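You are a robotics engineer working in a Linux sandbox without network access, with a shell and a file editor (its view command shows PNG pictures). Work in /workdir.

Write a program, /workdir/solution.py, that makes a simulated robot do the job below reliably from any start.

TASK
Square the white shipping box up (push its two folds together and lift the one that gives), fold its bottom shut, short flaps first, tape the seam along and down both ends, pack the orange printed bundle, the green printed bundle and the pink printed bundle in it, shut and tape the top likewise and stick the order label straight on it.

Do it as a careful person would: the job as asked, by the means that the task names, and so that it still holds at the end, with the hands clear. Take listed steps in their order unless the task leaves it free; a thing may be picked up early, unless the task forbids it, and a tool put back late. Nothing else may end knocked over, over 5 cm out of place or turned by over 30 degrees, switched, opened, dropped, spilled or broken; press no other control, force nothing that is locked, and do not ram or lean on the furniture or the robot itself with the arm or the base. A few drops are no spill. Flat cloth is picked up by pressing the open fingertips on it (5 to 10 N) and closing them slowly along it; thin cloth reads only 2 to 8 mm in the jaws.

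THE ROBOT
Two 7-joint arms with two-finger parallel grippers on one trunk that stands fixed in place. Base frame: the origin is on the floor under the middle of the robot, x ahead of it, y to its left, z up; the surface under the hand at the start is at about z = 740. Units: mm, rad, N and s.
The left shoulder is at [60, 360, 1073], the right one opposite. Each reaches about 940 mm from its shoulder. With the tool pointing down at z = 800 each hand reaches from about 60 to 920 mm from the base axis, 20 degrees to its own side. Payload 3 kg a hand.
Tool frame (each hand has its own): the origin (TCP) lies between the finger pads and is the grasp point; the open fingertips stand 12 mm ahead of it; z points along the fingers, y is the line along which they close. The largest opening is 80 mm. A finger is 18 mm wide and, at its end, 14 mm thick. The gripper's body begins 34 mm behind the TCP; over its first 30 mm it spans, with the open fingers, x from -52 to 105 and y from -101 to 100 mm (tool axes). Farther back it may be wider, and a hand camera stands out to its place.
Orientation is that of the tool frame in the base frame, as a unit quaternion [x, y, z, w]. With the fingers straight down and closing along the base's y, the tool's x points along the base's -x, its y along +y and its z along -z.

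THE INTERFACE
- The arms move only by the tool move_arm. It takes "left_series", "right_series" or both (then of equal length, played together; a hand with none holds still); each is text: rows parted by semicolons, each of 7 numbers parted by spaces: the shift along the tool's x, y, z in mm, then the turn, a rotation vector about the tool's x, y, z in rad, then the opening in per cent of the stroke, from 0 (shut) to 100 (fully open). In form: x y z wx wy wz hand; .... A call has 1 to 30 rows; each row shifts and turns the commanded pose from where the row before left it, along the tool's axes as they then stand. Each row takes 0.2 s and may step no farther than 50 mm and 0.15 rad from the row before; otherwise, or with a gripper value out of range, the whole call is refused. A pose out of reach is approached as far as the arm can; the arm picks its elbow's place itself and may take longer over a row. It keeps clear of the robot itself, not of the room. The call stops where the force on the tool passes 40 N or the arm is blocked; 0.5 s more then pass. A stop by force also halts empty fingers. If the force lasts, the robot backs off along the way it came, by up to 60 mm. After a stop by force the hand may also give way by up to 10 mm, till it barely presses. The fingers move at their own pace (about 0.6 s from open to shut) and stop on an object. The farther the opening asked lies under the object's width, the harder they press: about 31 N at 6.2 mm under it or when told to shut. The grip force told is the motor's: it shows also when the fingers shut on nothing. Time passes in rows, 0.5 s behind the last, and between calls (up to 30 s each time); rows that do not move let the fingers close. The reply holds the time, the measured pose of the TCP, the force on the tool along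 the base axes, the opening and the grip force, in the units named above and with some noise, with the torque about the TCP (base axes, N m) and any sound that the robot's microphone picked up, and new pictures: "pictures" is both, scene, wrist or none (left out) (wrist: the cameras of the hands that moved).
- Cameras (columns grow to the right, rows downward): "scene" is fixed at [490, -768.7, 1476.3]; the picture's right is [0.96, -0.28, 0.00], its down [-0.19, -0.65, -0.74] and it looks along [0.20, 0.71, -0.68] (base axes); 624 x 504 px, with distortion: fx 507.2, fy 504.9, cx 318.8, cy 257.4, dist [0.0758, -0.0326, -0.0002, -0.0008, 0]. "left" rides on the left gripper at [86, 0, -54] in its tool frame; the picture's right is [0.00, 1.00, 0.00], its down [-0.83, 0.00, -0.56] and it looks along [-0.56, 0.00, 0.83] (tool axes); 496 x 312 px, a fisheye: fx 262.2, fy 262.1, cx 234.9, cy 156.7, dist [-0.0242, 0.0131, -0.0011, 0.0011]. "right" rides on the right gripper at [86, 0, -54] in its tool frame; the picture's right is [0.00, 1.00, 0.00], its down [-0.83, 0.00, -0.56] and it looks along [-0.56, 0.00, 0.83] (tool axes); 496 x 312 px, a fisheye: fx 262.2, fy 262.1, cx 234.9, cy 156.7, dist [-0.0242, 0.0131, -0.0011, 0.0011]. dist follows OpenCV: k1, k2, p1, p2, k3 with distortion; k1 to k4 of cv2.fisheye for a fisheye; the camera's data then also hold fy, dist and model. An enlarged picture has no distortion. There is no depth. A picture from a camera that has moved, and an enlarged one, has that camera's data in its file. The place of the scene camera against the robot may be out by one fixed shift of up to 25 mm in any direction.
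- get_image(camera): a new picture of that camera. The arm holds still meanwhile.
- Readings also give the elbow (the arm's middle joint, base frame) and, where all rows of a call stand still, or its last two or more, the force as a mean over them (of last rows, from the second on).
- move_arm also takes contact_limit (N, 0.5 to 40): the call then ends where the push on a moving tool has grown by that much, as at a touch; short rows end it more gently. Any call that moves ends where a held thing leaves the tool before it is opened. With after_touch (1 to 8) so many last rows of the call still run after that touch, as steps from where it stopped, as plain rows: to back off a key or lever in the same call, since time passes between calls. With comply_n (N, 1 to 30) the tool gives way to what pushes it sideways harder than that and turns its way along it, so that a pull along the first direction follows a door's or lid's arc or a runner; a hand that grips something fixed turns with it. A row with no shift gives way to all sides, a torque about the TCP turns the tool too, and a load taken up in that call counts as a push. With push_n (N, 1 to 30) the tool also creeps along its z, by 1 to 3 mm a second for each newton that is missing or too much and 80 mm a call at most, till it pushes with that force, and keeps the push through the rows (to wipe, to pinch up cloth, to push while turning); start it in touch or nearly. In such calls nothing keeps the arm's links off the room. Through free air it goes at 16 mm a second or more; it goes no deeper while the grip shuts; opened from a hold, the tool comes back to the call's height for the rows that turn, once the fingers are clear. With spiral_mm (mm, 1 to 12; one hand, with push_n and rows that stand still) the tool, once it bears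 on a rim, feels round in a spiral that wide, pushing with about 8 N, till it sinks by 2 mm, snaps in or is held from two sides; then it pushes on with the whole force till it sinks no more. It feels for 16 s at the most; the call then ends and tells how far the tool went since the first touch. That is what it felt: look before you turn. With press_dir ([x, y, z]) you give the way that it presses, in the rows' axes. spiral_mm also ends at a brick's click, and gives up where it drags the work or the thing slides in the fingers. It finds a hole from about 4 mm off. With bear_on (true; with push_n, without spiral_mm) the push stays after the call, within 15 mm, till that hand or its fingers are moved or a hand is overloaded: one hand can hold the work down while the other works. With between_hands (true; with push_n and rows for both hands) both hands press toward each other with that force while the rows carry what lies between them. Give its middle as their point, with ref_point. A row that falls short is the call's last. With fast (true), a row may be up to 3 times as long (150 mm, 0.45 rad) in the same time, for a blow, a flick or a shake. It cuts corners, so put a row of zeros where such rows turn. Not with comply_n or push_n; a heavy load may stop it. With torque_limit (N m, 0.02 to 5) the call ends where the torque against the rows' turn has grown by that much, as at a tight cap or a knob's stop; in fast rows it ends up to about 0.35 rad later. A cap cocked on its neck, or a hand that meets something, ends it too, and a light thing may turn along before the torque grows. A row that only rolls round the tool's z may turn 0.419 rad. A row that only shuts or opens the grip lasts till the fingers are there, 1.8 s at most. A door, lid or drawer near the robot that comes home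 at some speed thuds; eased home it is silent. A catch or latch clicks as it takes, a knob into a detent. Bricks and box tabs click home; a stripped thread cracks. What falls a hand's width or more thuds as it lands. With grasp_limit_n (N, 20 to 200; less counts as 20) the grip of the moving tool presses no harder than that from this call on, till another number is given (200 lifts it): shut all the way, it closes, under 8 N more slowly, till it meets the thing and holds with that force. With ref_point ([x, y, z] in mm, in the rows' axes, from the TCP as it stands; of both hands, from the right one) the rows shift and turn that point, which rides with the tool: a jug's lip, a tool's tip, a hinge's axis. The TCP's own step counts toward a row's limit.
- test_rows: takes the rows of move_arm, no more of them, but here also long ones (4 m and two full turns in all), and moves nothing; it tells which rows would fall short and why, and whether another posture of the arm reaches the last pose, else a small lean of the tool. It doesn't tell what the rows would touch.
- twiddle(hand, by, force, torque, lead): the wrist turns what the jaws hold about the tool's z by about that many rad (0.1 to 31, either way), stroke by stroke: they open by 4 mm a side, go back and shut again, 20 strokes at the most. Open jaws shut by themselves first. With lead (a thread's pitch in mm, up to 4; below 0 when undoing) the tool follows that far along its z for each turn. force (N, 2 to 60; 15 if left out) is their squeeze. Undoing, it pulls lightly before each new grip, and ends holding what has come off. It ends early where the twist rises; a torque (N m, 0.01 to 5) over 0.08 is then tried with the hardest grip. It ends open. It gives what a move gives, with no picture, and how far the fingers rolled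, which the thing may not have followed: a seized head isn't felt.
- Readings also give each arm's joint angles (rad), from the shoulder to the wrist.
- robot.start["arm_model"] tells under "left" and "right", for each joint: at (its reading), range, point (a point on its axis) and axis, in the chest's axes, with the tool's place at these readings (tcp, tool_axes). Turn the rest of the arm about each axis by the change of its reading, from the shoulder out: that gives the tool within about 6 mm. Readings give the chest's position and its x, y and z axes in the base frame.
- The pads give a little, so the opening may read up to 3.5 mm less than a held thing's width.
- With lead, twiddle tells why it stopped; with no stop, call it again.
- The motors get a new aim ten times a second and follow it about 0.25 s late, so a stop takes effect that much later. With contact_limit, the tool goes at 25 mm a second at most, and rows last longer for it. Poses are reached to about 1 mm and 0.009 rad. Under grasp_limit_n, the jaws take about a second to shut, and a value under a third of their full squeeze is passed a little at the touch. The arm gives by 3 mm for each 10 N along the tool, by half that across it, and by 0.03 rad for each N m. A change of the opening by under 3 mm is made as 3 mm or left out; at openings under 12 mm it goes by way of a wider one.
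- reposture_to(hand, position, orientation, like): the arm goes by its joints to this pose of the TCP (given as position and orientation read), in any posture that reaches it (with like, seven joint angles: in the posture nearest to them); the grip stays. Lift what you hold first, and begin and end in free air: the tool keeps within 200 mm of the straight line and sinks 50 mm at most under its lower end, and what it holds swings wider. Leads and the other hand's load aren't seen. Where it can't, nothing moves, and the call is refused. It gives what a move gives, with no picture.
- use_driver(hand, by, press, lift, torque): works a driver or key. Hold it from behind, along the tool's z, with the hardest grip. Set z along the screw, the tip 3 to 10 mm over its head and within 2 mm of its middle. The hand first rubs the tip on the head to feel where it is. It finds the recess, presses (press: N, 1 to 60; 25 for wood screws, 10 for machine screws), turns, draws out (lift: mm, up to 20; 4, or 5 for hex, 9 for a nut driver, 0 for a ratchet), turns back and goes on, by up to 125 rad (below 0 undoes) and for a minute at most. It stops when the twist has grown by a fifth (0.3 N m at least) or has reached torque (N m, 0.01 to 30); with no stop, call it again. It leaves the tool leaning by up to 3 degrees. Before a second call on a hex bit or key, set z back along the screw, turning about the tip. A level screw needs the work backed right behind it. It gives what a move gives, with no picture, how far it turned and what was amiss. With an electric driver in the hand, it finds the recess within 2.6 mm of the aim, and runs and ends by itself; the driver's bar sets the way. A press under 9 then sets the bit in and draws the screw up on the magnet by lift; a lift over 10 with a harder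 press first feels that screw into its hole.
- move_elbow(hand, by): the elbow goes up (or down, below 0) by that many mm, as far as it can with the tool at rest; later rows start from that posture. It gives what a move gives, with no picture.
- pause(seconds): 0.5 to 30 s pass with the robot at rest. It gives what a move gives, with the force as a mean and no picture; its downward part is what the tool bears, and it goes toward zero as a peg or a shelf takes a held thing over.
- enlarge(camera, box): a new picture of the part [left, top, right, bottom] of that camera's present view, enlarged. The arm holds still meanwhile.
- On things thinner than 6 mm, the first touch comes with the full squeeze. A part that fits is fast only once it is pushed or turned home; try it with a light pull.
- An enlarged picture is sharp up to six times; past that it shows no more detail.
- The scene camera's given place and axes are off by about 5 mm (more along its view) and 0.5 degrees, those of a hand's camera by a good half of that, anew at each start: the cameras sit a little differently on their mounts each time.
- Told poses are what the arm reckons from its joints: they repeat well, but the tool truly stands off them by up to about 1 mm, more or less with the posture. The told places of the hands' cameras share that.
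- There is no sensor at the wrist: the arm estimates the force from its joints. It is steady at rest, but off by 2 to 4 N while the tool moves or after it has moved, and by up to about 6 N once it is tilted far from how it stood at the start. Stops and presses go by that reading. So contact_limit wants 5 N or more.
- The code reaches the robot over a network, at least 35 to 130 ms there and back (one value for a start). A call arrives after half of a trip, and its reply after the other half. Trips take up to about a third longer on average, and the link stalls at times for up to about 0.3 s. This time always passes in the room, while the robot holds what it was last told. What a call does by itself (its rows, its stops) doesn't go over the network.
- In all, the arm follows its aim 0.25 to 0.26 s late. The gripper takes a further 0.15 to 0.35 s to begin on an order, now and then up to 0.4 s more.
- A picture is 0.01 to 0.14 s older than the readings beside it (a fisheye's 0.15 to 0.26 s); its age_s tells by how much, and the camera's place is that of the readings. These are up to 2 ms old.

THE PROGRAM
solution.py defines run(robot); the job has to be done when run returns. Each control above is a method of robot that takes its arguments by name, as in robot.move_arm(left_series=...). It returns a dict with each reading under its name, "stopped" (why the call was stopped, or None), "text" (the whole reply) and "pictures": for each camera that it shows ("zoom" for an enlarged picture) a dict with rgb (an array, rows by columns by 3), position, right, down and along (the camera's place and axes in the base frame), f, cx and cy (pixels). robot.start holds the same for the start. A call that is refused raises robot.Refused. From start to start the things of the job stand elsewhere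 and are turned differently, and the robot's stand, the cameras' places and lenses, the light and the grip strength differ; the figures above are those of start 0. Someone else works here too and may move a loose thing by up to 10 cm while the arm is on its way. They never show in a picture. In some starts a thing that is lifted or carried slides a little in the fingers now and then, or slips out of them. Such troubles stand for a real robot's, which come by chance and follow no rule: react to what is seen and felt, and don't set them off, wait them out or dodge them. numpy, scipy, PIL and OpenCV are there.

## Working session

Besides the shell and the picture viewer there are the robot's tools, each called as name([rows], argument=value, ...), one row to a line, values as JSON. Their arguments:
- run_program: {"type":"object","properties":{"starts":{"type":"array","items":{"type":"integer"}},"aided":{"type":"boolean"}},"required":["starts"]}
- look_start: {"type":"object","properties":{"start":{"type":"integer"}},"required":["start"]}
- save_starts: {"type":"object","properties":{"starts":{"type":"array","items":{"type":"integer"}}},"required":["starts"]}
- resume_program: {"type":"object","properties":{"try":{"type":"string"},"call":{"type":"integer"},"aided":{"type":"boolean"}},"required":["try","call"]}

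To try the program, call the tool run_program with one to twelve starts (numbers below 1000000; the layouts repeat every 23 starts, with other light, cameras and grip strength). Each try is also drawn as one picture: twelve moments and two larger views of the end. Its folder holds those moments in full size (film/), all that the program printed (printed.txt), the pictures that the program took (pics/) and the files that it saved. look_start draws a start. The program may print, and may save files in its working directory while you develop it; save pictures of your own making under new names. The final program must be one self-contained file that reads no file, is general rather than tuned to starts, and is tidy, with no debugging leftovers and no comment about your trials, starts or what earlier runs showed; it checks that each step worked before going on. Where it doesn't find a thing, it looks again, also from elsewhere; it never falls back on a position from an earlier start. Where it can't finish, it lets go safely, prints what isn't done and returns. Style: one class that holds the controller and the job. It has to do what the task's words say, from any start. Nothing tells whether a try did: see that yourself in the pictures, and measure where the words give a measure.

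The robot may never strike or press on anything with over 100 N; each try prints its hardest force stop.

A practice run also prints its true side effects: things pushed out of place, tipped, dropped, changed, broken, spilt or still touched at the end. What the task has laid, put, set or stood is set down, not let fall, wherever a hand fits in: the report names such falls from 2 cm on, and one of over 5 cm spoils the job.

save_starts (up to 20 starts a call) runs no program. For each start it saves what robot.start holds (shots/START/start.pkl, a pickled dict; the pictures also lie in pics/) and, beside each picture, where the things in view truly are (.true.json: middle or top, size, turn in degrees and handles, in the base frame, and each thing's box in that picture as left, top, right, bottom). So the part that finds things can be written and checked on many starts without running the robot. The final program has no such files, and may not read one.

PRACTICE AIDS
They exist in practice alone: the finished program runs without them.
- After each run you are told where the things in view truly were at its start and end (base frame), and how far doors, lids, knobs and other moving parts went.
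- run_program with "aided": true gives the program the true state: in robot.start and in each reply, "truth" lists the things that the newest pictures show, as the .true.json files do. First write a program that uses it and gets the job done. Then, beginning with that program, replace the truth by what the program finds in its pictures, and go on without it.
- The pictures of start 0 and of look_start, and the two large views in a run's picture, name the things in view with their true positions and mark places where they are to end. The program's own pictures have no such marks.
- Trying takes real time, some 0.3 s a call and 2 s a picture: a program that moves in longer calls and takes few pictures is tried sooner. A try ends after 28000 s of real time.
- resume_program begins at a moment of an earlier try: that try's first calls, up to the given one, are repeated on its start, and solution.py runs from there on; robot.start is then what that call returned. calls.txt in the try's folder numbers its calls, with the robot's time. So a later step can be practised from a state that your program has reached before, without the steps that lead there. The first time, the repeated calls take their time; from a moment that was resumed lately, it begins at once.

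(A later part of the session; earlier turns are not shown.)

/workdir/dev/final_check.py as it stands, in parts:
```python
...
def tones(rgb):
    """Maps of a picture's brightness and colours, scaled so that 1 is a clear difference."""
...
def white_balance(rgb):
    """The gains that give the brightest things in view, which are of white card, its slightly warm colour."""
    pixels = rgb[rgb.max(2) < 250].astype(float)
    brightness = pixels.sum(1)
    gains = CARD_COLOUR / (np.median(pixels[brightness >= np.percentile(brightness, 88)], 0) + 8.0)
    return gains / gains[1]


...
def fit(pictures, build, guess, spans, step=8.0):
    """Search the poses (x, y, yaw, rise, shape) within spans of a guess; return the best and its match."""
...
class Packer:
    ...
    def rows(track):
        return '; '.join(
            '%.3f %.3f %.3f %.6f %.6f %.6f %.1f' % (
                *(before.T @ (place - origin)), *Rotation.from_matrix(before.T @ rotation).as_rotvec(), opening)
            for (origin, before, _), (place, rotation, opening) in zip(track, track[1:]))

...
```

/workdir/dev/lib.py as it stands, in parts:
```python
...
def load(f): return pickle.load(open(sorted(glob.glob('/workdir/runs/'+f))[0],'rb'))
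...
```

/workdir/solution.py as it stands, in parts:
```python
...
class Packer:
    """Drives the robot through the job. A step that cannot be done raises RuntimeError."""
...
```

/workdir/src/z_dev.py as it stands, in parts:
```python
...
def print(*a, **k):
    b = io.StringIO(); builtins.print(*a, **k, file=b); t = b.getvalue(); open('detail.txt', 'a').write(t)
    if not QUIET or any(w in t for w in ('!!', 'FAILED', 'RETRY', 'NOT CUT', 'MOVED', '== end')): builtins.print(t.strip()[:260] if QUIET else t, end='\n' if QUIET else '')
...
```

```bash
cd /workdir && cat dev/show.py; ls dev | head -80; ls runs/155_start250 runs/155_start250/film; ls runs/155_start250/pics | wc -l; ls runs/155_start250/pics | tail -12
```

```text
import sys, cv2, glob, numpy as np
t=sys.argv[1]; ims=[]
for n in sys.argv[3:]:
    f=sorted(glob.glob('/workdir/runs/%s/pics/%s*.png'%(t,n)) or glob.glob('/workdir/runs/%s/film/%s*.png'%(t,n.lstrip('f'))))[0]
    im=cv2.imread(f); im=cv2.resize(im,None,fx=312/im.shape[0],fy=312/im.shape[0]); cv2.putText(im,f.split('/')[-1][:-4],(4,14),0,.5,(0,255,255),1); ims.append(im)
k=int(sys.argv[2]); H=max(i.shape[0] for i in ims); W=max(i.shape[1] for i in ims)
ims=[np.pad(i,((0,H-i.shape[0]+2),(0,W-i.shape[1]+2),(0,0))) for i in ims]; ims+=[np.zeros_like(ims[0])]*(-len(ims)%k)
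cv2.imwrite('/workdir/pics/m.png',np.vstack([np.hstack(ims[i:i+k]) for i in range(0,len(ims),k)]))
R.pkl
base.py
c1.py
drop_common.py
dry.py
ed.py
ends.py
ev.py
final.py
final_100.py
final_108.py
final_114.py
final_check.py
final_old.py
final_v120.py
final_v125.py
final_v129.py
final_v146.py
final_v155.py
held.pkl
k1.py
k2.py
k20.py
k21.py
k22.py
k23.py
k24.py
k25.py
k26.py
k3.py
k4.py
k5.py
k6.py
lay.py
layouts.pkl
lg.py
lib.py
mk.py
mkstate.py
mont.py
open_common.py
p1.py
peek.py
pk.py
probe.py
show.py
steps.py
t1.py
t10.py
t11.py
t12.py
t13.py
t14.py
t15.py
t16.py
t17.py
t2.py
t3.py
t4.py
t5.py
t6.py
t7.py
t8.py
t9.py
tmp_a.py
tmp_e.py
y_exp_ends.py
y_exp_head.py
y_exp_right.py
runs/155_start250:
calls.txt
film
film.png
pics
printed.txt
solution.py

runs/155_start250/film:
00_0s.png
01_34s.png
02_101s.png
03_128s.png
04_193s.png
05_265s.png
06_373s.png
07_470s.png
08_579s.png
09_735s.png
10_1011s.png
11_1173s.png
140
451_right.json
451_right.png
461_right.json
461_right.png
463_left.json
463_left.png
476_right.json
476_right.png
500_left.json
500_left.png
501_right.json
501_right.png
```

```bash
cd /workdir && sed -n 796,864p solution.py && sed -n 1446,1480p solution.py
```

```text
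        self.box = spot

    def sees_gun_below(self):
        """From just over the handle, see that the gun still lies where it was found."""
        self.look('right')
        spot, _, quality = self.find(gun_model, self.things['gun'], (24.0, 24.0, 8.0), 4.0)
        return quality > 0.45 and np.all(np.abs(spot - self.things['gun']) < [9.0, 7.0, 4.0])

    def sees_gun_back(self):
        self.look_at('gun', 1030.0)
        off = np.abs(self.things['gun'] - self.gun_place)
        return self.seen_as['gun'] is gun_model and np.all(off < [12.0, 12.0, 6.0])

    def sees_label_on_feeder(self):
        self.look('right')
        quality = self.find(label_model, self.things['label'], (12.0, 12.0, 6.0), 6.0)[2]
        return quality > 0.6

    def label_on_box(self):
        """How well the last pictures show the label over the tape, and how far it is turned against the box."""
        centre, _, n = axes(self.box)
        guess = (*(centre - LABEL_ASIDE * n)[:2], self.box[2])
        spot, _, quality = self.find(stuck_label_model, guess, (40.0, 16.0, 12.0), 4.0)
        return quality, abs(spot[2] - self.box[2])

    def sees_label_straight(self):
        self.go_home()
        self.look_at_box('top shut')
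        quality, askew = self.label_on_box()
        return quality > 0.45 and askew < 5.0

    def sees_tape(self, end):
        quality = self.find(tape_model, self.box, (0.0, 12.0, 4.0), 4.0, (CREASES[end][1] + CARD / 2, 0.0))[2]
        return quality > 0.75

    def faces_in_box(self):
        """The colours of the end caps that the last pictures show in the box, and 'plain' for an overturned bundle."""
        centre, u, n = axes(self.box, FLOOR + 35.0)
        along, aside = np.r_[-132:-98, 98:132], np.r_[-84:84]
        points = centre + along[:, None, None] * u + aside[:, None] * n
        faces = {colour for colour, picture in product(COLOURS, self.pictures)
                 if np.sum(sample(picture, colour, points) > 0.6) > 450}
        for (width, height), layers in (SECTIONS[0], 1), (SECTIONS[0], 2), (SECTIONS[1], 1):
            model = partial(overturned_model, width, FLOOR + layers * height)
            if self.find(model, self.box, (30.0, 60.0, 12.0), 6.0)[2] > 0.5:
                faces.add('plain')
        return faces

    def sees_in_box(self, faces):
        self.look_at_box('spread')
        return bool(faces & self.faces_in_box())

    def sees_bundles_covered(self):
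        return not self.sees_in_box(set(COLOURS))

    def look_at_held_bundle(self, hand, colour):
        """Let the other hand see how the bundle sits in the fingers, and where the box stands under it."""
        self.watch_box(HANDS[hand == 'left'])
        if not self.section(hand):
            raise RuntimeError('the %s bundle has slipped' % colour)
        (place, rotation), picture = self.pose(hand), self.pictures[0]
        middle, lying = self.held[0] @ self.held[1], rotation @ self.held[1]
        seen = {**picture, 'position': (picture['position'] - place) @ lying,
                **{axis: picture[axis] @ lying for axis in ('right', 'down', 'along')}}
        model = partial(held_model, colour, *self.section(hand), middle)
        (along, *_, pitch), quality = fit([seen], model, (0.0, 0.0, 0.0, 0.0, 10.0), (36.0, 0.0, 0.0, 0.0, 24.0), 6.0)
        if quality < 0.18:
            raise RuntimeError('the %s bundle is not seen in the hand' % colour)
        self.held = self.held[1] @ (turn(Y, pitch) @ middle + along * X), self.held[1] @ turn(Y, pitch)
            raise RuntimeError('the tape is not cut')

    def tape(self, end):
        """Run one strip up the far end, along the seam and down the near end, and cut it."""
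        self.fetch_gun(end)
        self.tape_far_end(end)
        self.tape_seam(end)
        self.cut_tape(end, self.tape_near_end(end))
        try:
            self.persist(self.return_gun, self.sees_gun_back)
            self.gun_taken = False
        except RuntimeError as error:
            print('Could not put the tape gun back: %s.' % error)
            self.let_go()
        self.look_at_box(end + ' shut')
        if not self.sees_tape(end):
            raise RuntimeError('the tape is not seen along the seam')

    def seal(self, end):
        """Shut the long flaps and tape them; after a mishap, start again from how they have sprung back."""
        for _ in range(3):
            try:
                if self.state == 'spread':
                    self.fold_spread()
                else:
                    self.fold_long(end)
                self.keep_bent(30)
                self.take_over_flaps(end)
                return self.tape(end)
            except RuntimeError as error:
                trouble = str(error)
                self.let_go()
            self.look_at_box(self.state, end + ' ajar', end + ' shut')
        raise RuntimeError(trouble)
```

```bash
cd /workdir && cat dev/ends.py; for s in 248 250 253; do ls runs/155_start$s/pics | grep png | tr '\n' ' '; echo; done
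```

```text
from lib import *
ims=[]
for run in sys.argv[1:]:
    for f in sorted(glob.glob('/workdir/runs/%s/v*ends.pkl'%run)):
        d=pickle.load(open(f,'rb')); (h,c),=d['pictures'].items(); top=913.7 if 'green' in d['things'] else 834.5
        o,u,n=axes(d['box'],top); s=-1 if h=='left' else 1; k=1.3
        a=np.arange(-85,85,1/k); b=np.arange(15,-100,-1/k)
        x,y=project(c,o+s*137.5*u+a[None,:,None]*n+b[:,None,None]*Z)
        im=np.ascontiguousarray(cv2.remap(c['rgb'],x.astype(np.float32),y.astype(np.float32),cv2.INTER_CUBIC)[:,:,::-1])
        for z in range(0,100,10): cv2.line(im,(0,int((15+z)*k)),(12 if z%50==0 else 5,int((15+z)*k)),(0,255,255),1)
        cv2.putText(im,'%s %s %s'%(run.split('start')[1],'bot' if top>900 else 'top','near' if s<0 else 'far'),(14,10),0,0.4,(255,0,0),1); ims.append(im)
mont(ims,min(8,len(ims)))
000_left.png 000_right.png 000_scene.png 001_left.png 002_right.png 006_left.png 007_right.png 010_left.png 011_right.png 014_left.png 015_right.png 024_left.png 025_right.png 044_left.png 045_right.png 068_left.png 069_right.png 078_left.png 079_right.png 084_left.png 085_right.png 087_left.png 088_right.png 102_left.png 103_right.png 117_right.png 122_right.png 125_right.png 180_right.png 183_left.png 184_right.png 203_left.png 204_right.png 212_left.png 213_right.png 218_left.png 230_right.png 238_left.png 239_right.png 244_left.png 256_right.png 265_left.png 266_right.png 271_left.png 283_right.png 290_left.png 291_right.png 305_left.png 306_right.png 330_right.png 335_right.png 338_right.png 390_right.png 392_left.png 393_right.png 397_right.png 406_right.png 409_left.png 422_right.png 446_left.png 447_right.png 
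000_left.png 000_right.png 000_scene.png 001_left.png 002_right.png 006_left.png 007_right.png 010_left.png 011_right.png 014_left.png 015_right.png 024_left.png 025_right.png 044_left.png 045_right.png 068_left.png 069_right.png 078_left.png 079_right.png 084_left.png 085_right.png 087_left.png 088_right.png 102_left.png 103_right.png 117_right.png 122_right.png 125_right.png 178_right.png 181_left.png 182_right.png 201_left.png 202_right.png 210_left.png 211_right.png 216_left.png 229_right.png 237_left.png 238_right.png 243_left.png 255_right.png 264_left.png 265_right.png 270_left.png 282_left.png 283_right.png 288_left.png 292_left.png 305_right.png 313_left.png 314_right.png 327_left.png 328_right.png 352_right.png 357_right.png 360_right.png 408_right.png 412_right.png 414_right.png 430_right.png 433_right.png 444_right.png 446_left.png 447_right.png 451_right.png 461_right.png 463_left.png 476_right.png 500_left.png 501_right.png 
000_left.png 000_right.png 000_scene.png 001_left.png 002_right.png 006_left.png 007_right.png 010_left.png 011_right.png 014_left.png 015_right.png 024_left.png 025_right.png 044_left.png 045_right.png 068_left.png 069_right.png 078_left.png 079_right.png 084_left.png 085_right.png 088_left.png 089_right.png 103_left.png 104_right.png 117_right.png 122_right.png 132_right.png 136_right.png 190_right.png 193_left.png 194_right.png 213_left.png 214_right.png 222_left.png 223_right.png 228_left.png 240_right.png 248_left.png 249_right.png 254_left.png 266_right.png 274_left.png 275_right.png 281_left.png 294_right.png 301_left.png 302_right.png 316_left.png 317_right.png 341_right.png 346_right.png 349_right.png 362_right.png 366_right.png 370_right.png 373_right.png 386_right.png 390_right.png 400_right.png 403_right.png 407_right.png 410_right.png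 462_right.png 464_left.png 465_right.png 469_right.png 478_right.png 480_left.png 494_right.png 517_left.png 518_right.png 
```

```bash
cd /workdir && cat > dev/check.py <<'EOF'
import sys, glob, cv2, numpy as np
run=sys.argv[1]; rows=[]
for s in sys.argv[3:]:
    d='/workdir/runs/%s_start%s'%(run,s)
    fs=sorted(glob.glob(d+'/pics/*.png')); no=lambda f:int(f.split('/')[-1][:3])
    pairs=[(a,b) for a,b in zip(fs,fs[1:]) if 'left' in a and 'right' in b and no(b)==no(a)+1 and no(a)>5]
    gaps=[no(b[0])-no(a[0]) for a,b in zip(pairs,pairs[1:])]
    big=[i for i,g in enumerate(gaps) if g>60]
    bottom=pairs[big[0]+1]; packed=pairs[big[-1]-1]
    ims=[cv2.imread(f)[20:250,90:400] for f in (bottom[0],packed[1],pairs[-1][0])]
    e=cv2.imread(sorted(glob.glob(d+'/film/*.png'))[-1])[120:440,120:600]; ims.append(cv2.resize(e,(345,230)))
    r=np.hstack(ims); cv2.putText(r,s,(4,16),0,.6,(0,255,255),2); rows.append(r)
cv2.imwrite(sys.argv[2],np.vstack(rows))
EOF
python3 dev/check.py 155 pics/c1.png 248 250 251 252 253 254 && python3 dev/check.py 155 pics/c2.png 255 256 257 258 259
```

```text
(no output)
```

View /workdir/pics/c1.png

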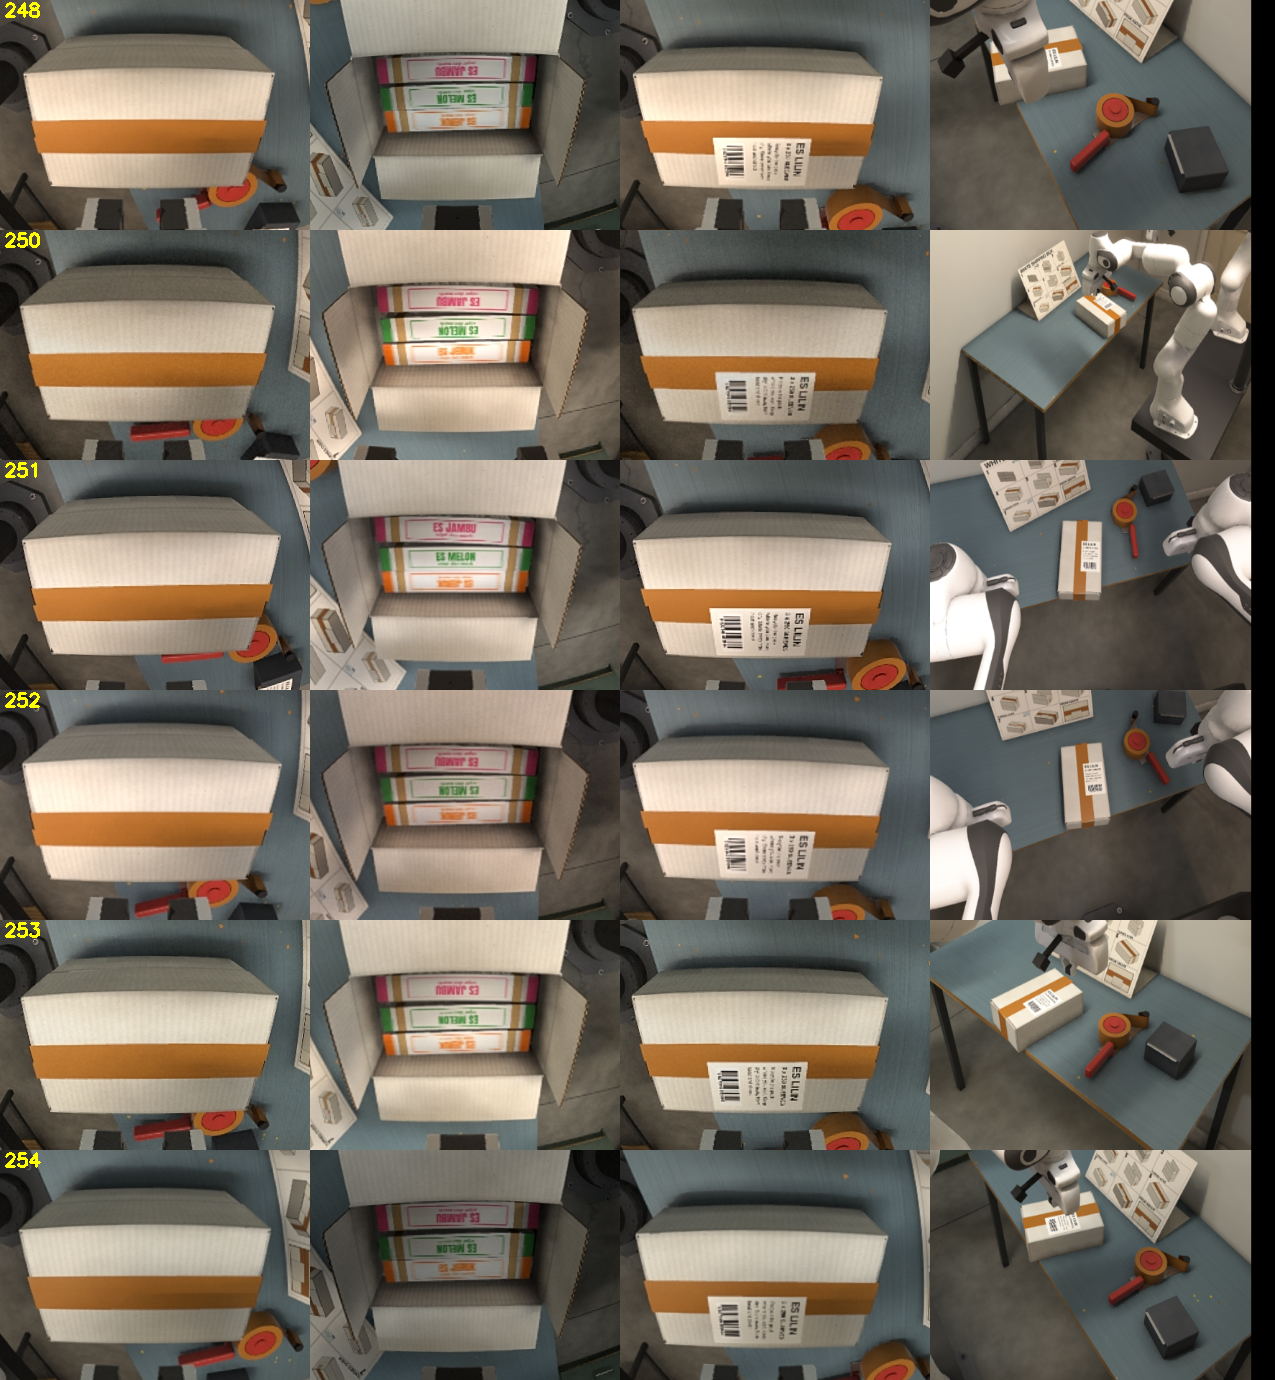

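View /workdir/pics/c2.png

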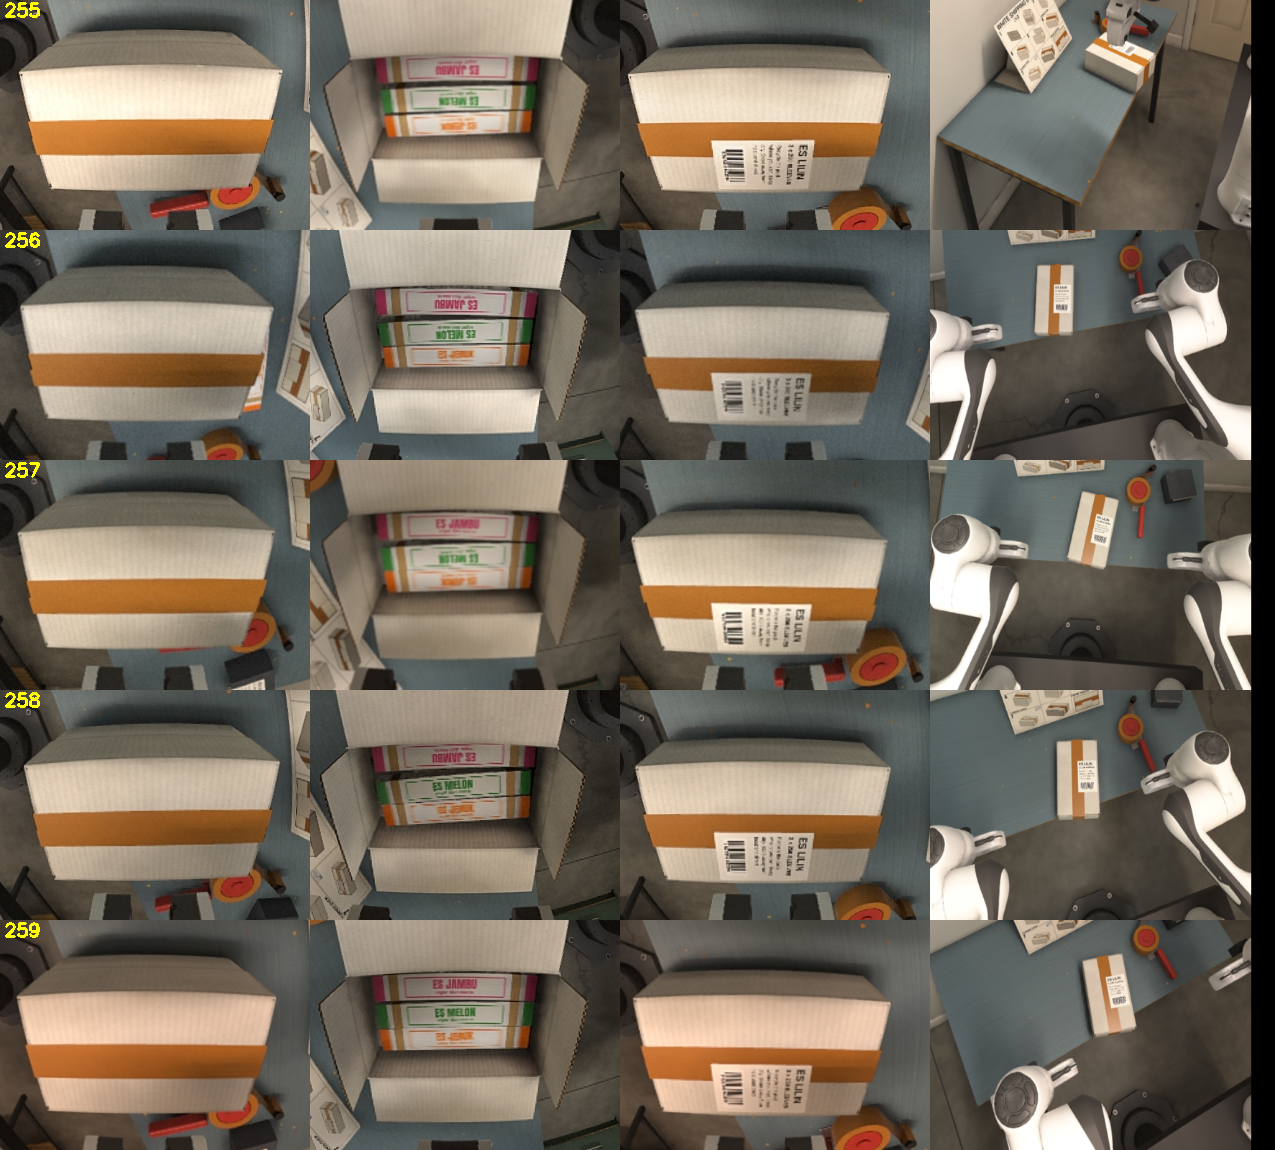

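```bash
cd /workdir && for s in 254 256 257 258 259; do echo $s; ls runs/155_start$s/pics | grep png | sed 's/.png//; s/_left/L/; s/_right/R/' | tr '\n' ' '; echo; done; python3 dev/show.py 155_start253 4 117_r 122_r 132_r 136_r 190_r 341_r 346_r 349_r 362_r 366_r 370_r 373_r 386_r 390_r 400_r 403_r 407_r 410_r 462_r 465_r && python3 -c "
import cv2; im=cv2.imread('/workdir/pics/m.png'); cv2.imwrite('/workdir/pics/m.png',cv2.resize(im,None,fx=.65,fy=.65,interpolation=cv2.INTER_AREA))"
```

```text
254
000L 000R 000_scene 001L 002R 006L 007R 010L 011R 014L 015R 024L 025R 044L 045R 068L 069R 078L 079R 084L 085R 088L 089R 102L 103R 117R 122R 132R 135R 189R 192L 193R 212L 213R 221L 222R 227L 240R 248L 249R 254L 266R 275L 276R 281L 293R 300L 301R 315L 316R 340R 345R 348R 399R 401L 402R 406R 415R 417L 432R 455L 456R 
256
000L 000R 000_scene 001L 002R 006L 007R 010L 011R 014L 015R 024L 025R 044L 045R 068L 069R 078L 079R 084L 085R 088L 089R 103L 104R 117R 122R 132R 136R 190R 193L 194R 213L 214R 222L 223R 228R 242R 256L 263L 264R 269L 282R 291L 292R 297L 309R 316L 317R 331L 332R 356R 361R 364R 415R 417L 418R 422R 431R 433L 447R 471L 472R 
257
000L 000R 000_scene 001L 002R 007L 008R 010L 011R 014L 015R 024L 025R 044L 045R 068L 069R 078L 079R 084L 085R 088L 089R 103L 104R 117R 122R 132R 136R 187R 191R 193R 203R 206R 218R 221L 222R 241L 242R 250L 251R 256L 268R 275L 276R 282L 294L 295R 300L 304L 316R 324L 325R 331L 343R 351L 352R 365L 366R 390R 395R 398R 447R 449L 450R 454R 464R 466L 479R 502L 503R 
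258
000L 000R 000_scene 001L 002R 007L 008R 010L 011R 014L 015R 024L 025R 044L 045R 068L 069R 078L 079R 084L 085R 088L 089R 103L 104R 117R 122R 125R 179R 182L 183R 202L 203R 211L 212R 217L 230L 231R 237L 241L 256L 268R 275L 276R 282L 295R 303L 304R 309L 322R 330L 331R 344L 345R 369R 374R 377R 426R 429L 430R 434R 443R 445L 459R 481L 482R 
259
000L 000R 000_scene 001L 002R 006L 007R 010L 011R 014L 015R 024L 025R 044L 045R 068L 069R 078L 079R 084L 085R 088L 089R 103L 104R 117R 122R 132R 136R 190R 193L 194R 213L 214R 222L 223R 228L 241R 249L 250R 255L 268R 277L 278R 283L 296R 303L 304R 318L 319R 343R 348R 351R 402R 404L 405R 409R 418R 420L 434R 458L 459R 
```

View /workdir/pics/m.png

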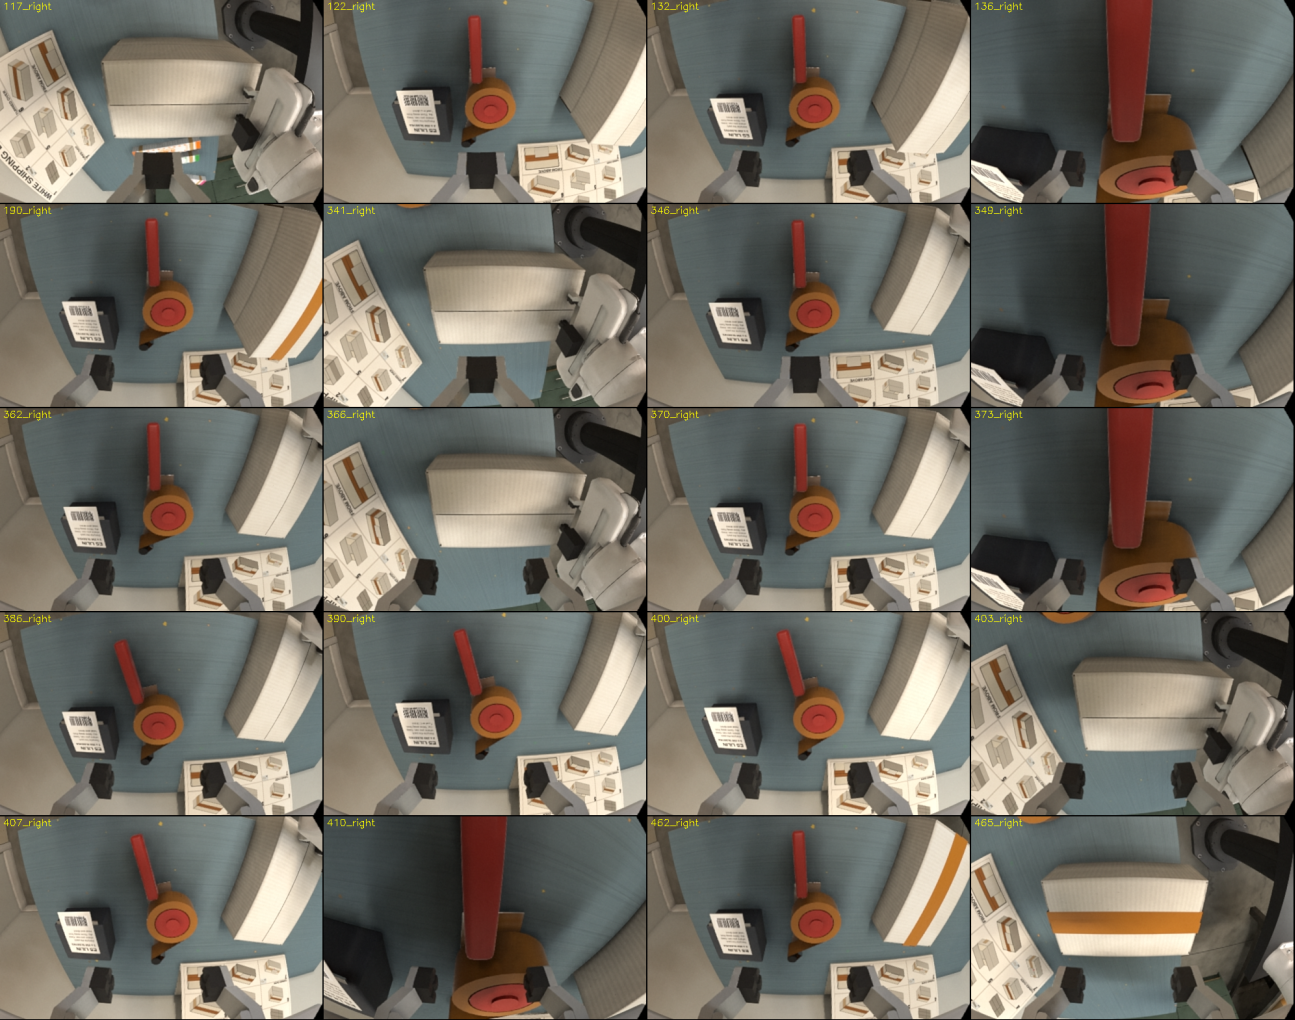

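```bash
cd /workdir && sed -n 1168,1356p solution.py
```

```text
    def on_gun(self, lift, opening=None, back=0.0):
        centre, u, _ = axes(self.things['gun'], GUN_HEIGHT + lift)
        return centre + turn(Z, bearing(u)) @ GUN_GRIP - back * u, downward(-u, GUN_LEAN), opening

    def gun_route(self):
        """The way from the lying gun to where it hangs head down by the box; the jaws stay level."""
        centre, u, n = axes(self.box, 1150.0)
        start, end = self.on_gun(300.0), centre + 147.0 * u - 96.0 * n
        route = [self.on_gun(20.0), start]
        for part, yawed, pitch in (0.3, 0.35, 0), (0.6, 0.7, 0), (0.8, 0.9, 15), (1, 1, 35), (1, 1, 90):
            yaw = (1 - yawed) * self.things['gun'][2] + yawed * (self.box[2] - 90.0)
            route.append((start[0] + (end - start[0]) * part, turn(Z, yaw) @ turn(Y, pitch) @ downward(-X, GUN_LEAN)))
        return route

    def room_for(self, footprint, spot, *boxes):
        """How far a footprint at a spot stays from the label, its feeder and the box."""
        label = self.things['label']
        blocks = [(label, *LABEL / 2), (label + FEEDER_BEHIND * axes(label)[1], *FEEDER / 2),
                  *((box, HALF_LONG, HALF_WIDE) for box in boxes)]
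        return min(clearance(*block, {footprint: spot}) for block in blocks)

    def shift_for_gun(self, lying, *boxes):
        """The least that the gun has to be slid for the hand to come down clear of the label feeder and the box.

        A fallen gun must also come out of the back of the table.
        """
        def room(footprint, shift):
            return self.room_for(footprint, gun + shift, *boxes)

        def roll(spot):
            return axes(spot)[0] + GUN_HUB[0] * axes(spot)[1]

        gun = self.things['gun']
        place = roll(self.gun_place if self.gun_taken else gun)
        tight, deepest = min(3.0, room(lying, 0.0)), max(self.table_edge + 300.0, place[0] + 20.0)
        for distance, angle in product(range(0, 160, 4), range(90, 271, 30)):
            shift = distance * turn(Z, angle) @ axes(gun)[1]
            if (self.table_edge + 80.0 < roll(gun + shift)[0] < deepest and room('hand on ' + lying, shift) > 3.0
                    and all(room(lying, part * shift) >= tight for part in (0.1, 0.4, 0.7, 1.0))):
                return shift
        raise RuntimeError('there is no room for the hand at the tape gun')

    def on_roll(self, point, shift):
        """The waypoint of the shut fingertips on the gun's roll, from which they can shift it clear of the box."""
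        def leaned(heading):
            return reaching('right', point + TIP * Z, downward(turn(Z, heading) @ -X))[1]

        def room(block, heading):
            body = point - 100.0 * leaned(heading)[:, 2]
            return min(clearance(*block, {'hand': np.array([*place[:2], heading])}) for place in (body, body + shift))

        box = self.box, HALF_LONG, HALF_WIDE
        back = np.array([self.table_edge + TABLE_DEEP + 300.0, 0.0, 0.0]), 200.0, 2000.0
        best = max(self.box[2] + np.arange(90.0, -31.0, -15.0),
                   key=lambda heading: min(20.0, room(box, heading), max(1.0, room(back, heading))))
        if room(box, best) < 0.0:
            raise RuntimeError('there is no room for the hand on the roll of the tape gun')
        return resting(point, Z, leaned(best))

    def tip_gun(self):
        """Lay the gun over from its edge, onto its side plate if there is room on that side.

        A push would only slide it, so the fingertips press on the rim of the roll and swing it round its foot.
        """
        gun, height = self.things['gun'], STANDING_ROLL[2] + ROLL_RADIUS
        centre, u, n = axes(gun, height)
        way = max((n, -n), key=lambda side: min(0.0, self.room_for('gun', gun + 40.0 * side, self.box)))
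        press = self.on_roll(centre + STANDING_ROLL[0] * u + 21.0 * way, 40.0 * way)
        self.travel(930.0, right=press)
        self.press('right', 120.0, 8.0)
        self.move(right=[shifted(self.aim['right'], (height - TABLE) * (sin(over) * way + (cos(over) - 1.0) * Z))
                         for over in range(5, 45, 5)], step=5.0, settle=2, contact_limit=20)

    def level_gun(self):
        """Squeeze the handle of a gun that rests askew, which rolls it level unless it stands on its edge."""
        on_handle = self.on_gun(0.0, 90.0, 55.0)
        self.travel(900.0, right=on_handle)
        if self.move(right=on_handle, step=5.0, settle=1, contact_limit=12, may_stop=True):
            self.grip(0.0, 'right')
        if not self.holds('right', GUN_HANDLE):
            self.grip(90.0, 'right')
            self.rise(930.0, 'right')
            self.tip_gun()

    def right_gun(self):
        """Turn the fallen gun over: held lightly by the handle's end, it swings through between the jaws."""
        def on_end(spot, camera, up, ahead=0.0, lean=0.0):
            centre, u, _ = axes(spot, GUN_HEIGHT + up)
            return centre + (GUN_END + ahead) * u, downward(camera * u, lean)

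        fallen, place = self.things['gun'], self.gun_place
        self.travel(900.0, right=(*on_end(fallen, -1, 0.0), 70.0))
        self.move(right=on_end(fallen, -1, 60.0))
        self.move(right=on_end(fallen, -1, 0.0), step=5.0, settle=1, contact_limit=12)
        self.grip(0.0, 'right', grasp_limit_n=24)
        if not self.holds('right', GUN_HANDLE):
            raise RuntimeError('the tape gun is not in the fingers')
        self.move(right=on_end(fallen, -1, 380.0, 60.0), step=12.0, settle=1)
        self.move(right=on_end(place, -1, 380.0, 60.0, 60.0), step=15.0, swing=5.0, settle=2)
        self.travel(1100.0, right=on_end(place, 1, 380.0, 150.0), step=15.0, swing=6.0)
        self.move(right=[on_end(place, 1, GUN_SWING * sin(angle), GUN_SWING * (1 - cos(angle)))
                         for angle in range(70, -1, -10)], step=10.0, settle=1)
        self.things['gun'] = place

    def make_room_at_gun(self):
        """Find the gun, right it if it has fallen, and slide it by its roll until the hand has room at the handle."""
        for _ in range(9):
            self.look_at('gun', 1030.0)
            gun, askew = self.things['gun'], self.seen_as['gun'] is askew_gun_model
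            lying, up = ('gun', 1) if self.seen_as['gun'] is gun_model else ('overturned gun', -1)
            shift = np.zeros(3) if askew else self.shift_for_gun(lying, self.box)
            if lying == 'gun' and not shift.any():
                return
            with suppress(RuntimeError):
                if shift.any():
                    hub = axes(gun)[0] + turn(Z, gun[2]) @ (GUN_HUB * [1, up, 1])
                    self.drag('gun', 'right', self.on_roll(hub, shift), shift + 5.0 * unit(shift))
                elif askew:
                    self.level_gun()
                else:
                    self.right_gun()
            self.grip(70.0, 'right', grasp_limit_n=200)
        raise RuntimeError('the tape gun cannot be laid ready')

    def grip_gun(self):
        """Shut the right hand on the gun's handle; tell whether it is in the fingers."""
        self.make_room_at_gun()
        self.travel(900.0, right=self.on_gun(0.0, 70.0, 9.0))
        if not (self.move(right=self.on_gun(50.0, back=9.0), settle=1, may_stop=True) and self.sees_gun_below()
                and self.move(right=self.on_gun(0.0, back=9.0), step=5.0, settle=1, contact_limit=12, may_stop=True)):
            return False
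        self.grip(36.0, 'right')
        self.move(right=self.on_gun(0.0, back=-4.0), step=2.0, settle=1, may_stop=True)
        self.grip(0.0, 'right')
        in_hand = downward(-X, GUN_LEAN).T
        self.held = in_hand @ (ROLLER - GUN_GRIP), in_hand
        return self.holds('right', GUN_HANDLE)

    def fetch_gun(self, end):
        """Bring the gun, anew if it slips, while the left hand keeps the flaps down.

        Any stop of the right hand also slackens the left, which therefore takes up its hold again.
        """
        hold = self.aim['left']
        for _ in range(5):
            self.go_home('right')
            self.move(left=hold, step=3.0)
            if self.gun_taken:
                # A falling gun may have shifted the box.
                self.make_room_at_gun()
                self.move(left=hold, step=3.0)
                self.look_at_held_flaps(end)
                self.go_home('right')
            if self.grip_gun():
                self.gun_place = self.gun_place if self.gun_taken else self.things['gun']
                self.put_down, self.gun_taken = self.lay_gun, True
                if self.move(right=self.gun_route(), step=15.0, swing=5.0, settle=1, may_stop=True):
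                    self.true_up('right')
                    self.move(left=hold, step=3.0, settle=1)
                    return
                self.release()
            self.move(left=hold, right=(None, None, 70.0), step=2.0, settle=4, may_stop=True)
        raise RuntimeError('the tape gun does not stay in the hand')

    def lay_gun(self):
        """Lay the gun down at its place, if it is still in the hand."""
        self.things['gun'] = self.gun_place
        route = self.gun_route()[::-1]
        for attempt in range(3):
            if not self.holds('right', GUN_HANDLE):
                break
            nearest = Rotation.from_matrix([self.aim['right'][1].T @ stage[1] for stage in route]).magnitude().argmin()
            self.rise(1060.0, 'right', step=15.0, may_stop=True)
            if attempt:
                self.repose('right', self.on_gun(340.0), 'home')
            if self.move(right=route[-2 if attempt else nearest:], step=15.0, swing=5.0, may_stop=True):
                self.move(right=self.on_gun(0.0), step=4.0, settle=1, may_stop=True)
                break
        self.grip(70.0, 'right')
        self.held = self.put_down = None
        self.rise(900.0, 'right', step=25.0)

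    def return_gun(self):
        """Put the gun back, picking it up first if it has slipped on the way."""
        if self.held is None and not self.grip_gun():
            raise RuntimeError('the tape gun is not in the fingers')
        self.lay_gun()

    def with_gun(self, end, along, up, lean=0.0, twist=0.0):
```

```bash
cd /workdir && cat > dev/gunpos.py <<'EOF'
import sys, glob, json, cv2, numpy as np
sys.path.insert(0,'/workdir'); import importlib.util
spec=importlib.util.spec_from_file_location('S','/workdir/dev/final_v155.py'); S=importlib.util.module_from_spec(spec); spec.loader.exec_module(S)
import inspect
if len(sys.argv)==1: print(inspect.getsource(S.Packer.look), inspect.getsource(S.Packer.find), inspect.getsource(S.Packer.calibrate), inspect.getsource(S.project)); print(open('/workdir/runs/155_start253/pics/122_right.json').read()[:900])
EOF
python3 dev/gunpos.py; sed -n 455,472p solution.py
```

```text
    def look(self, *hands):
        """Take new pictures with these hands."""
        self.pictures = []
        for hand in hands or HANDS:
            picture = self.note(self.robot.get_image(camera=hand))['pictures'][hand]
            place = picture['position'] + self.mounts[hand] @ view(picture)
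            self.pictures.append({**picture, 'position': place, 'tones': tones(picture['rgb'] * self.gains[hand])})
     def find(self, model, spot, spans, step=8.0, shape=(0.0, 0.0)):
        """Fit a model to the last pictures; return its spot, its shape and how well it matches."""
        pose, quality = fit(self.pictures, model, [*spot, 0.0, shape[0]], [*spans, 0.0, shape[1]], step)
        return pose[:3], pose[4], quality
     def calibrate(self, hand):
        """Find how the camera sits on its mount from where it sees the open fingers."""
        self.look(hand)
        place, rotation = self.pose(hand)
        guess = [*place[:2], bearing(-rotation[:, 0]), place[2], self.width(hand)]
        pose, quality = fit(self.pictures, pads_model, guess, [10.0, 10.0, 0.0, 10.0, 0.0], 2.0)
        if quality > 0.7:
            self.mounts[hand] += view(self.pictures[0]) @ (place - pose[[0, 1, 3]])
 def project(picture, points):
    """The columns and rows at which a hand's fisheye sees points."""
    x, y, z = np.moveaxis(np.float32(points - picture['position']) @ np.float32(view(picture)).T, -1, 0)
    radius = np.hypot(x, y) + np.float32(1e-6)
    angle = np.arctan2(radius, z)
    scale = angle * np.polyval(np.float32([*picture['dist'][3::-1], 1.0]), angle * angle) / radius
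    return picture['f'] * x * scale + picture['cx'], picture['fy'] * y * scale + picture['cy']

{"position": [561.0, -342.1, 1084.3], "right": [-0.0018, 1.0, 0.0015], "down": [0.8271, 0.0006, 0.5621], "along": [0.5621, 0.0023, -0.8271], "f": 262.2, "cx": 234.9, "cy": 156.7, "fy": 262.1, "dist": [-0.0242, 0.0131, -0.0011, 0.0011], "model": "fisheye", "age_s": 0.249}
    'spread': (partial(long_flaps_model, 'top'), 78.0, 12.0, 0.55, 1090.0),
    'top ajar': (partial(long_flaps_model, 'top'), -35.0, 25.0, 0.35, 1090.0),
    'top shut': (shut_model, CREASES['top'][1] + CARD / 2, 0.0, 0.65, 1020.0),
}
# The things on the table: model and least match for each way to lie, and the middle and spans of where they may be.
OVERTURNED = [(partial(overturned_model, width, TABLE + height), 0.55) for width, height in SECTIONS]
THINGS = {
    'gun': ([(gun_model, 0.68), (overturned_gun_model, 0.77), (askew_gun_model, 0.62)],
            (720.0, -300.0, 0.0), (250.0, 350.0, 180.0)),
    'label': ([(label_model, 0.5)], (800.0, -520.0, 0.0), (220.0, 220.0, 45.0)),
    **{colour: ([(partial(bundle_model, colour), 0.38), *OVERTURNED], (770.0, 230.0, 0.0), (230.0, 470.0, 90.0))
       for colour in COLOURS},
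}


class Packer:
    """Drives the robot through the job. A step that cannot be done raises RuntimeError."""
```

```bash
cd /workdir && cat >> dev/gunpos.py <<'EOF'
def pic(f):
    c=json.load(open(f[:-4]+'.json')); c={k:(np.array(v) if isinstance(v,list) else v) for k,v in c.items()}
    rgb=cv2.imread(f)[:,:,::-1]; c['rgb']=rgb; return c
if len(sys.argv)>1:
    d='/workdir/runs/'+sys.argv[1]
    g=S.white_balance(pic(sorted(glob.glob(d+'/pics/00[67]_right.png')+glob.glob(d+'/pics/008_right.png'))[0])['rgb'])
    for n in sys.argv[2:]:
        c=pic(glob.glob(d+'/pics/%s_right.png'%n)[0]); c['tones']=S.tones(c['rgb']*g)
        p,q=S.fit([c],S.gun_model,[700,-310,0,0,0],[120,120,40,0,0],8.0)
        l,ql=S.fit([c],S.label_model,[800,-480,0,0,0],[150,150,45,0,0],8.0)
        print(n,p[:3].round(1),round(float(q),2),'label',l[:3].round(1),round(float(ql),2))
EOF
python3 dev/gunpos.py 155_start253 011 122 132 190 346 362 386 407 462; grep -l . runs/146_start230/printed.txt; python3 dev/gunpos.py 146_start230 011 122 132
```

```text
011 [ 649.  -343.4    2.7] 0.99 label [ 774.6 -461.6    0. ] 1.0
122 [ 649.6 -343.6    2.6] 1.0 label [ 775.4 -463.4    0. ] 1.0
132 [ 630.4 -313.6    2.7] 1.0 label [ 774.6 -463.     0. ] 1.0
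190 [ 629.4 -312.     3.3] 1.0 label [ 774. -463.    0.] 1.0
346 [ 630.  -312.     3.3] 1.0 label [ 774.6 -463.     0. ] 1.0
362 [ 627.4 -310.4    1.8] 1.0 label [ 774.4 -463.     0. ] 1.0
386 [ 650.4 -357.    14.5] 0.99 label [ 775.  -463.4    0. ] 1.0
407 [ 641.  -317.4   14.5] 1.0 label [ 775. -463.    0.] 1.0
462 [ 628.6 -310.6    3.8] 1.0 label [ 774.  -462.4    0. ] 1.0
runs/146_start230/printed.txt
011 [ 641.4 -351.     2.5] 0.99 label [ 768.  -468.6    0. ] 1.0
122 [ 642.6 -350.     2.5] 1.0 label [ 769.4 -467.6    0. ] 1.0
132 [ 623.4 -320.     2.5] 1.0 label [ 7.680e+02 -4.676e+02  4.000e-01] 1.0
```

```bash
cd /workdir && python3 - <<'EOF'
import pickle, numpy as np
L=pickle.load(open('dev/layouts.pkl','rb'))
print(type(L), len(L)); k=list(L)[0] if isinstance(L,dict) else 0; print(k, L[k])
EOF
cat dev/lay.py | head -40; grep -rh "side effects" runs/*/printed.txt | head -3; ls runs | wc -l
```

```text
<class 'dict'> 20
0 {'things': {'orange': array([728., 265.,   1.]), 'green': array([734., 340.,  -1.]), 'pink': array([692., 502., 147.]), 'gun': array([ 649., -347.,    2.]), 'label': array([ 773., -465.,    0.])}, 'box': array([703., -10., -90.]), 'edge': np.float64(528.0)}
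import sys; sys.path.insert(0,'dev')
from base import *
ims=[]
for s in range(20):
    st=pickle.load(open(f'shots/{s}/start.pkl','rb'))
    T={}
    for cam in ('scene','left','right'):
        for t in json.load(open(f'shots/{s}/pics/000_{cam}.true.json'))['things']: T[t['name']]=t
    c=st['pictures']['scene']; k=3.
    im=ortho(c,[1250,750,740],[0,-k,0],[-k,0,0],500,270)[:,:,::-1].copy()
    def px(p): return (int((750-p[1])/k),int((1250-p[0])/k))
    def rect(cx,cy,l,w,yaw,col):
        e=np.array([np.cos(np.radians(yaw)),np.sin(np.radians(yaw))]); f=np.array([-e[1],e[0]])
        P=[np.array([cx,cy])+a*l/2*e+b*w/2*f for a,b in((1,1),(1,-1),(-1,-1),(-1,1))]
        cv2.polylines(im,[np.array([px(p) for p in P])],True,col,1)
    o=[]
    for n,t in T.items():
        if 'size' in t and 'centre' in t:
            if n=='white shipping box':
                e=np.array([np.cos(np.radians(t['yaw'])),np.sin(np.radians(t['yaw']))]); cc=np.array(t['centre'][:2])+80*e
                rect(*cc,430,251,t['yaw'],(0,255,255))
            else: rect(*t['centre'][:2],*t['size'][:2],t['yaw'],(0,0,255))
            o.append('%s(%d,%d,%d)'%(n.split()[0][:3]+n.split()[-1][0],*t['centre'][:2],t['yaw']))
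    for x in (550,600): cv2.line(im,px([x,750]),px([x,-750]),(0,255,0),1)
    rect(665,-60,277,167,-20,(255,0,255))
    cv2.putText(im,str(s),(5,20),0,0.7,(0,255,0),2); ims.append(im)
    print(s,' '.join(sorted(o)))
cv2.imwrite('/tmp/m.png',np.vstack([np.hstack(ims[i:i+4]) for i in range(0,20,4)]))
337
```

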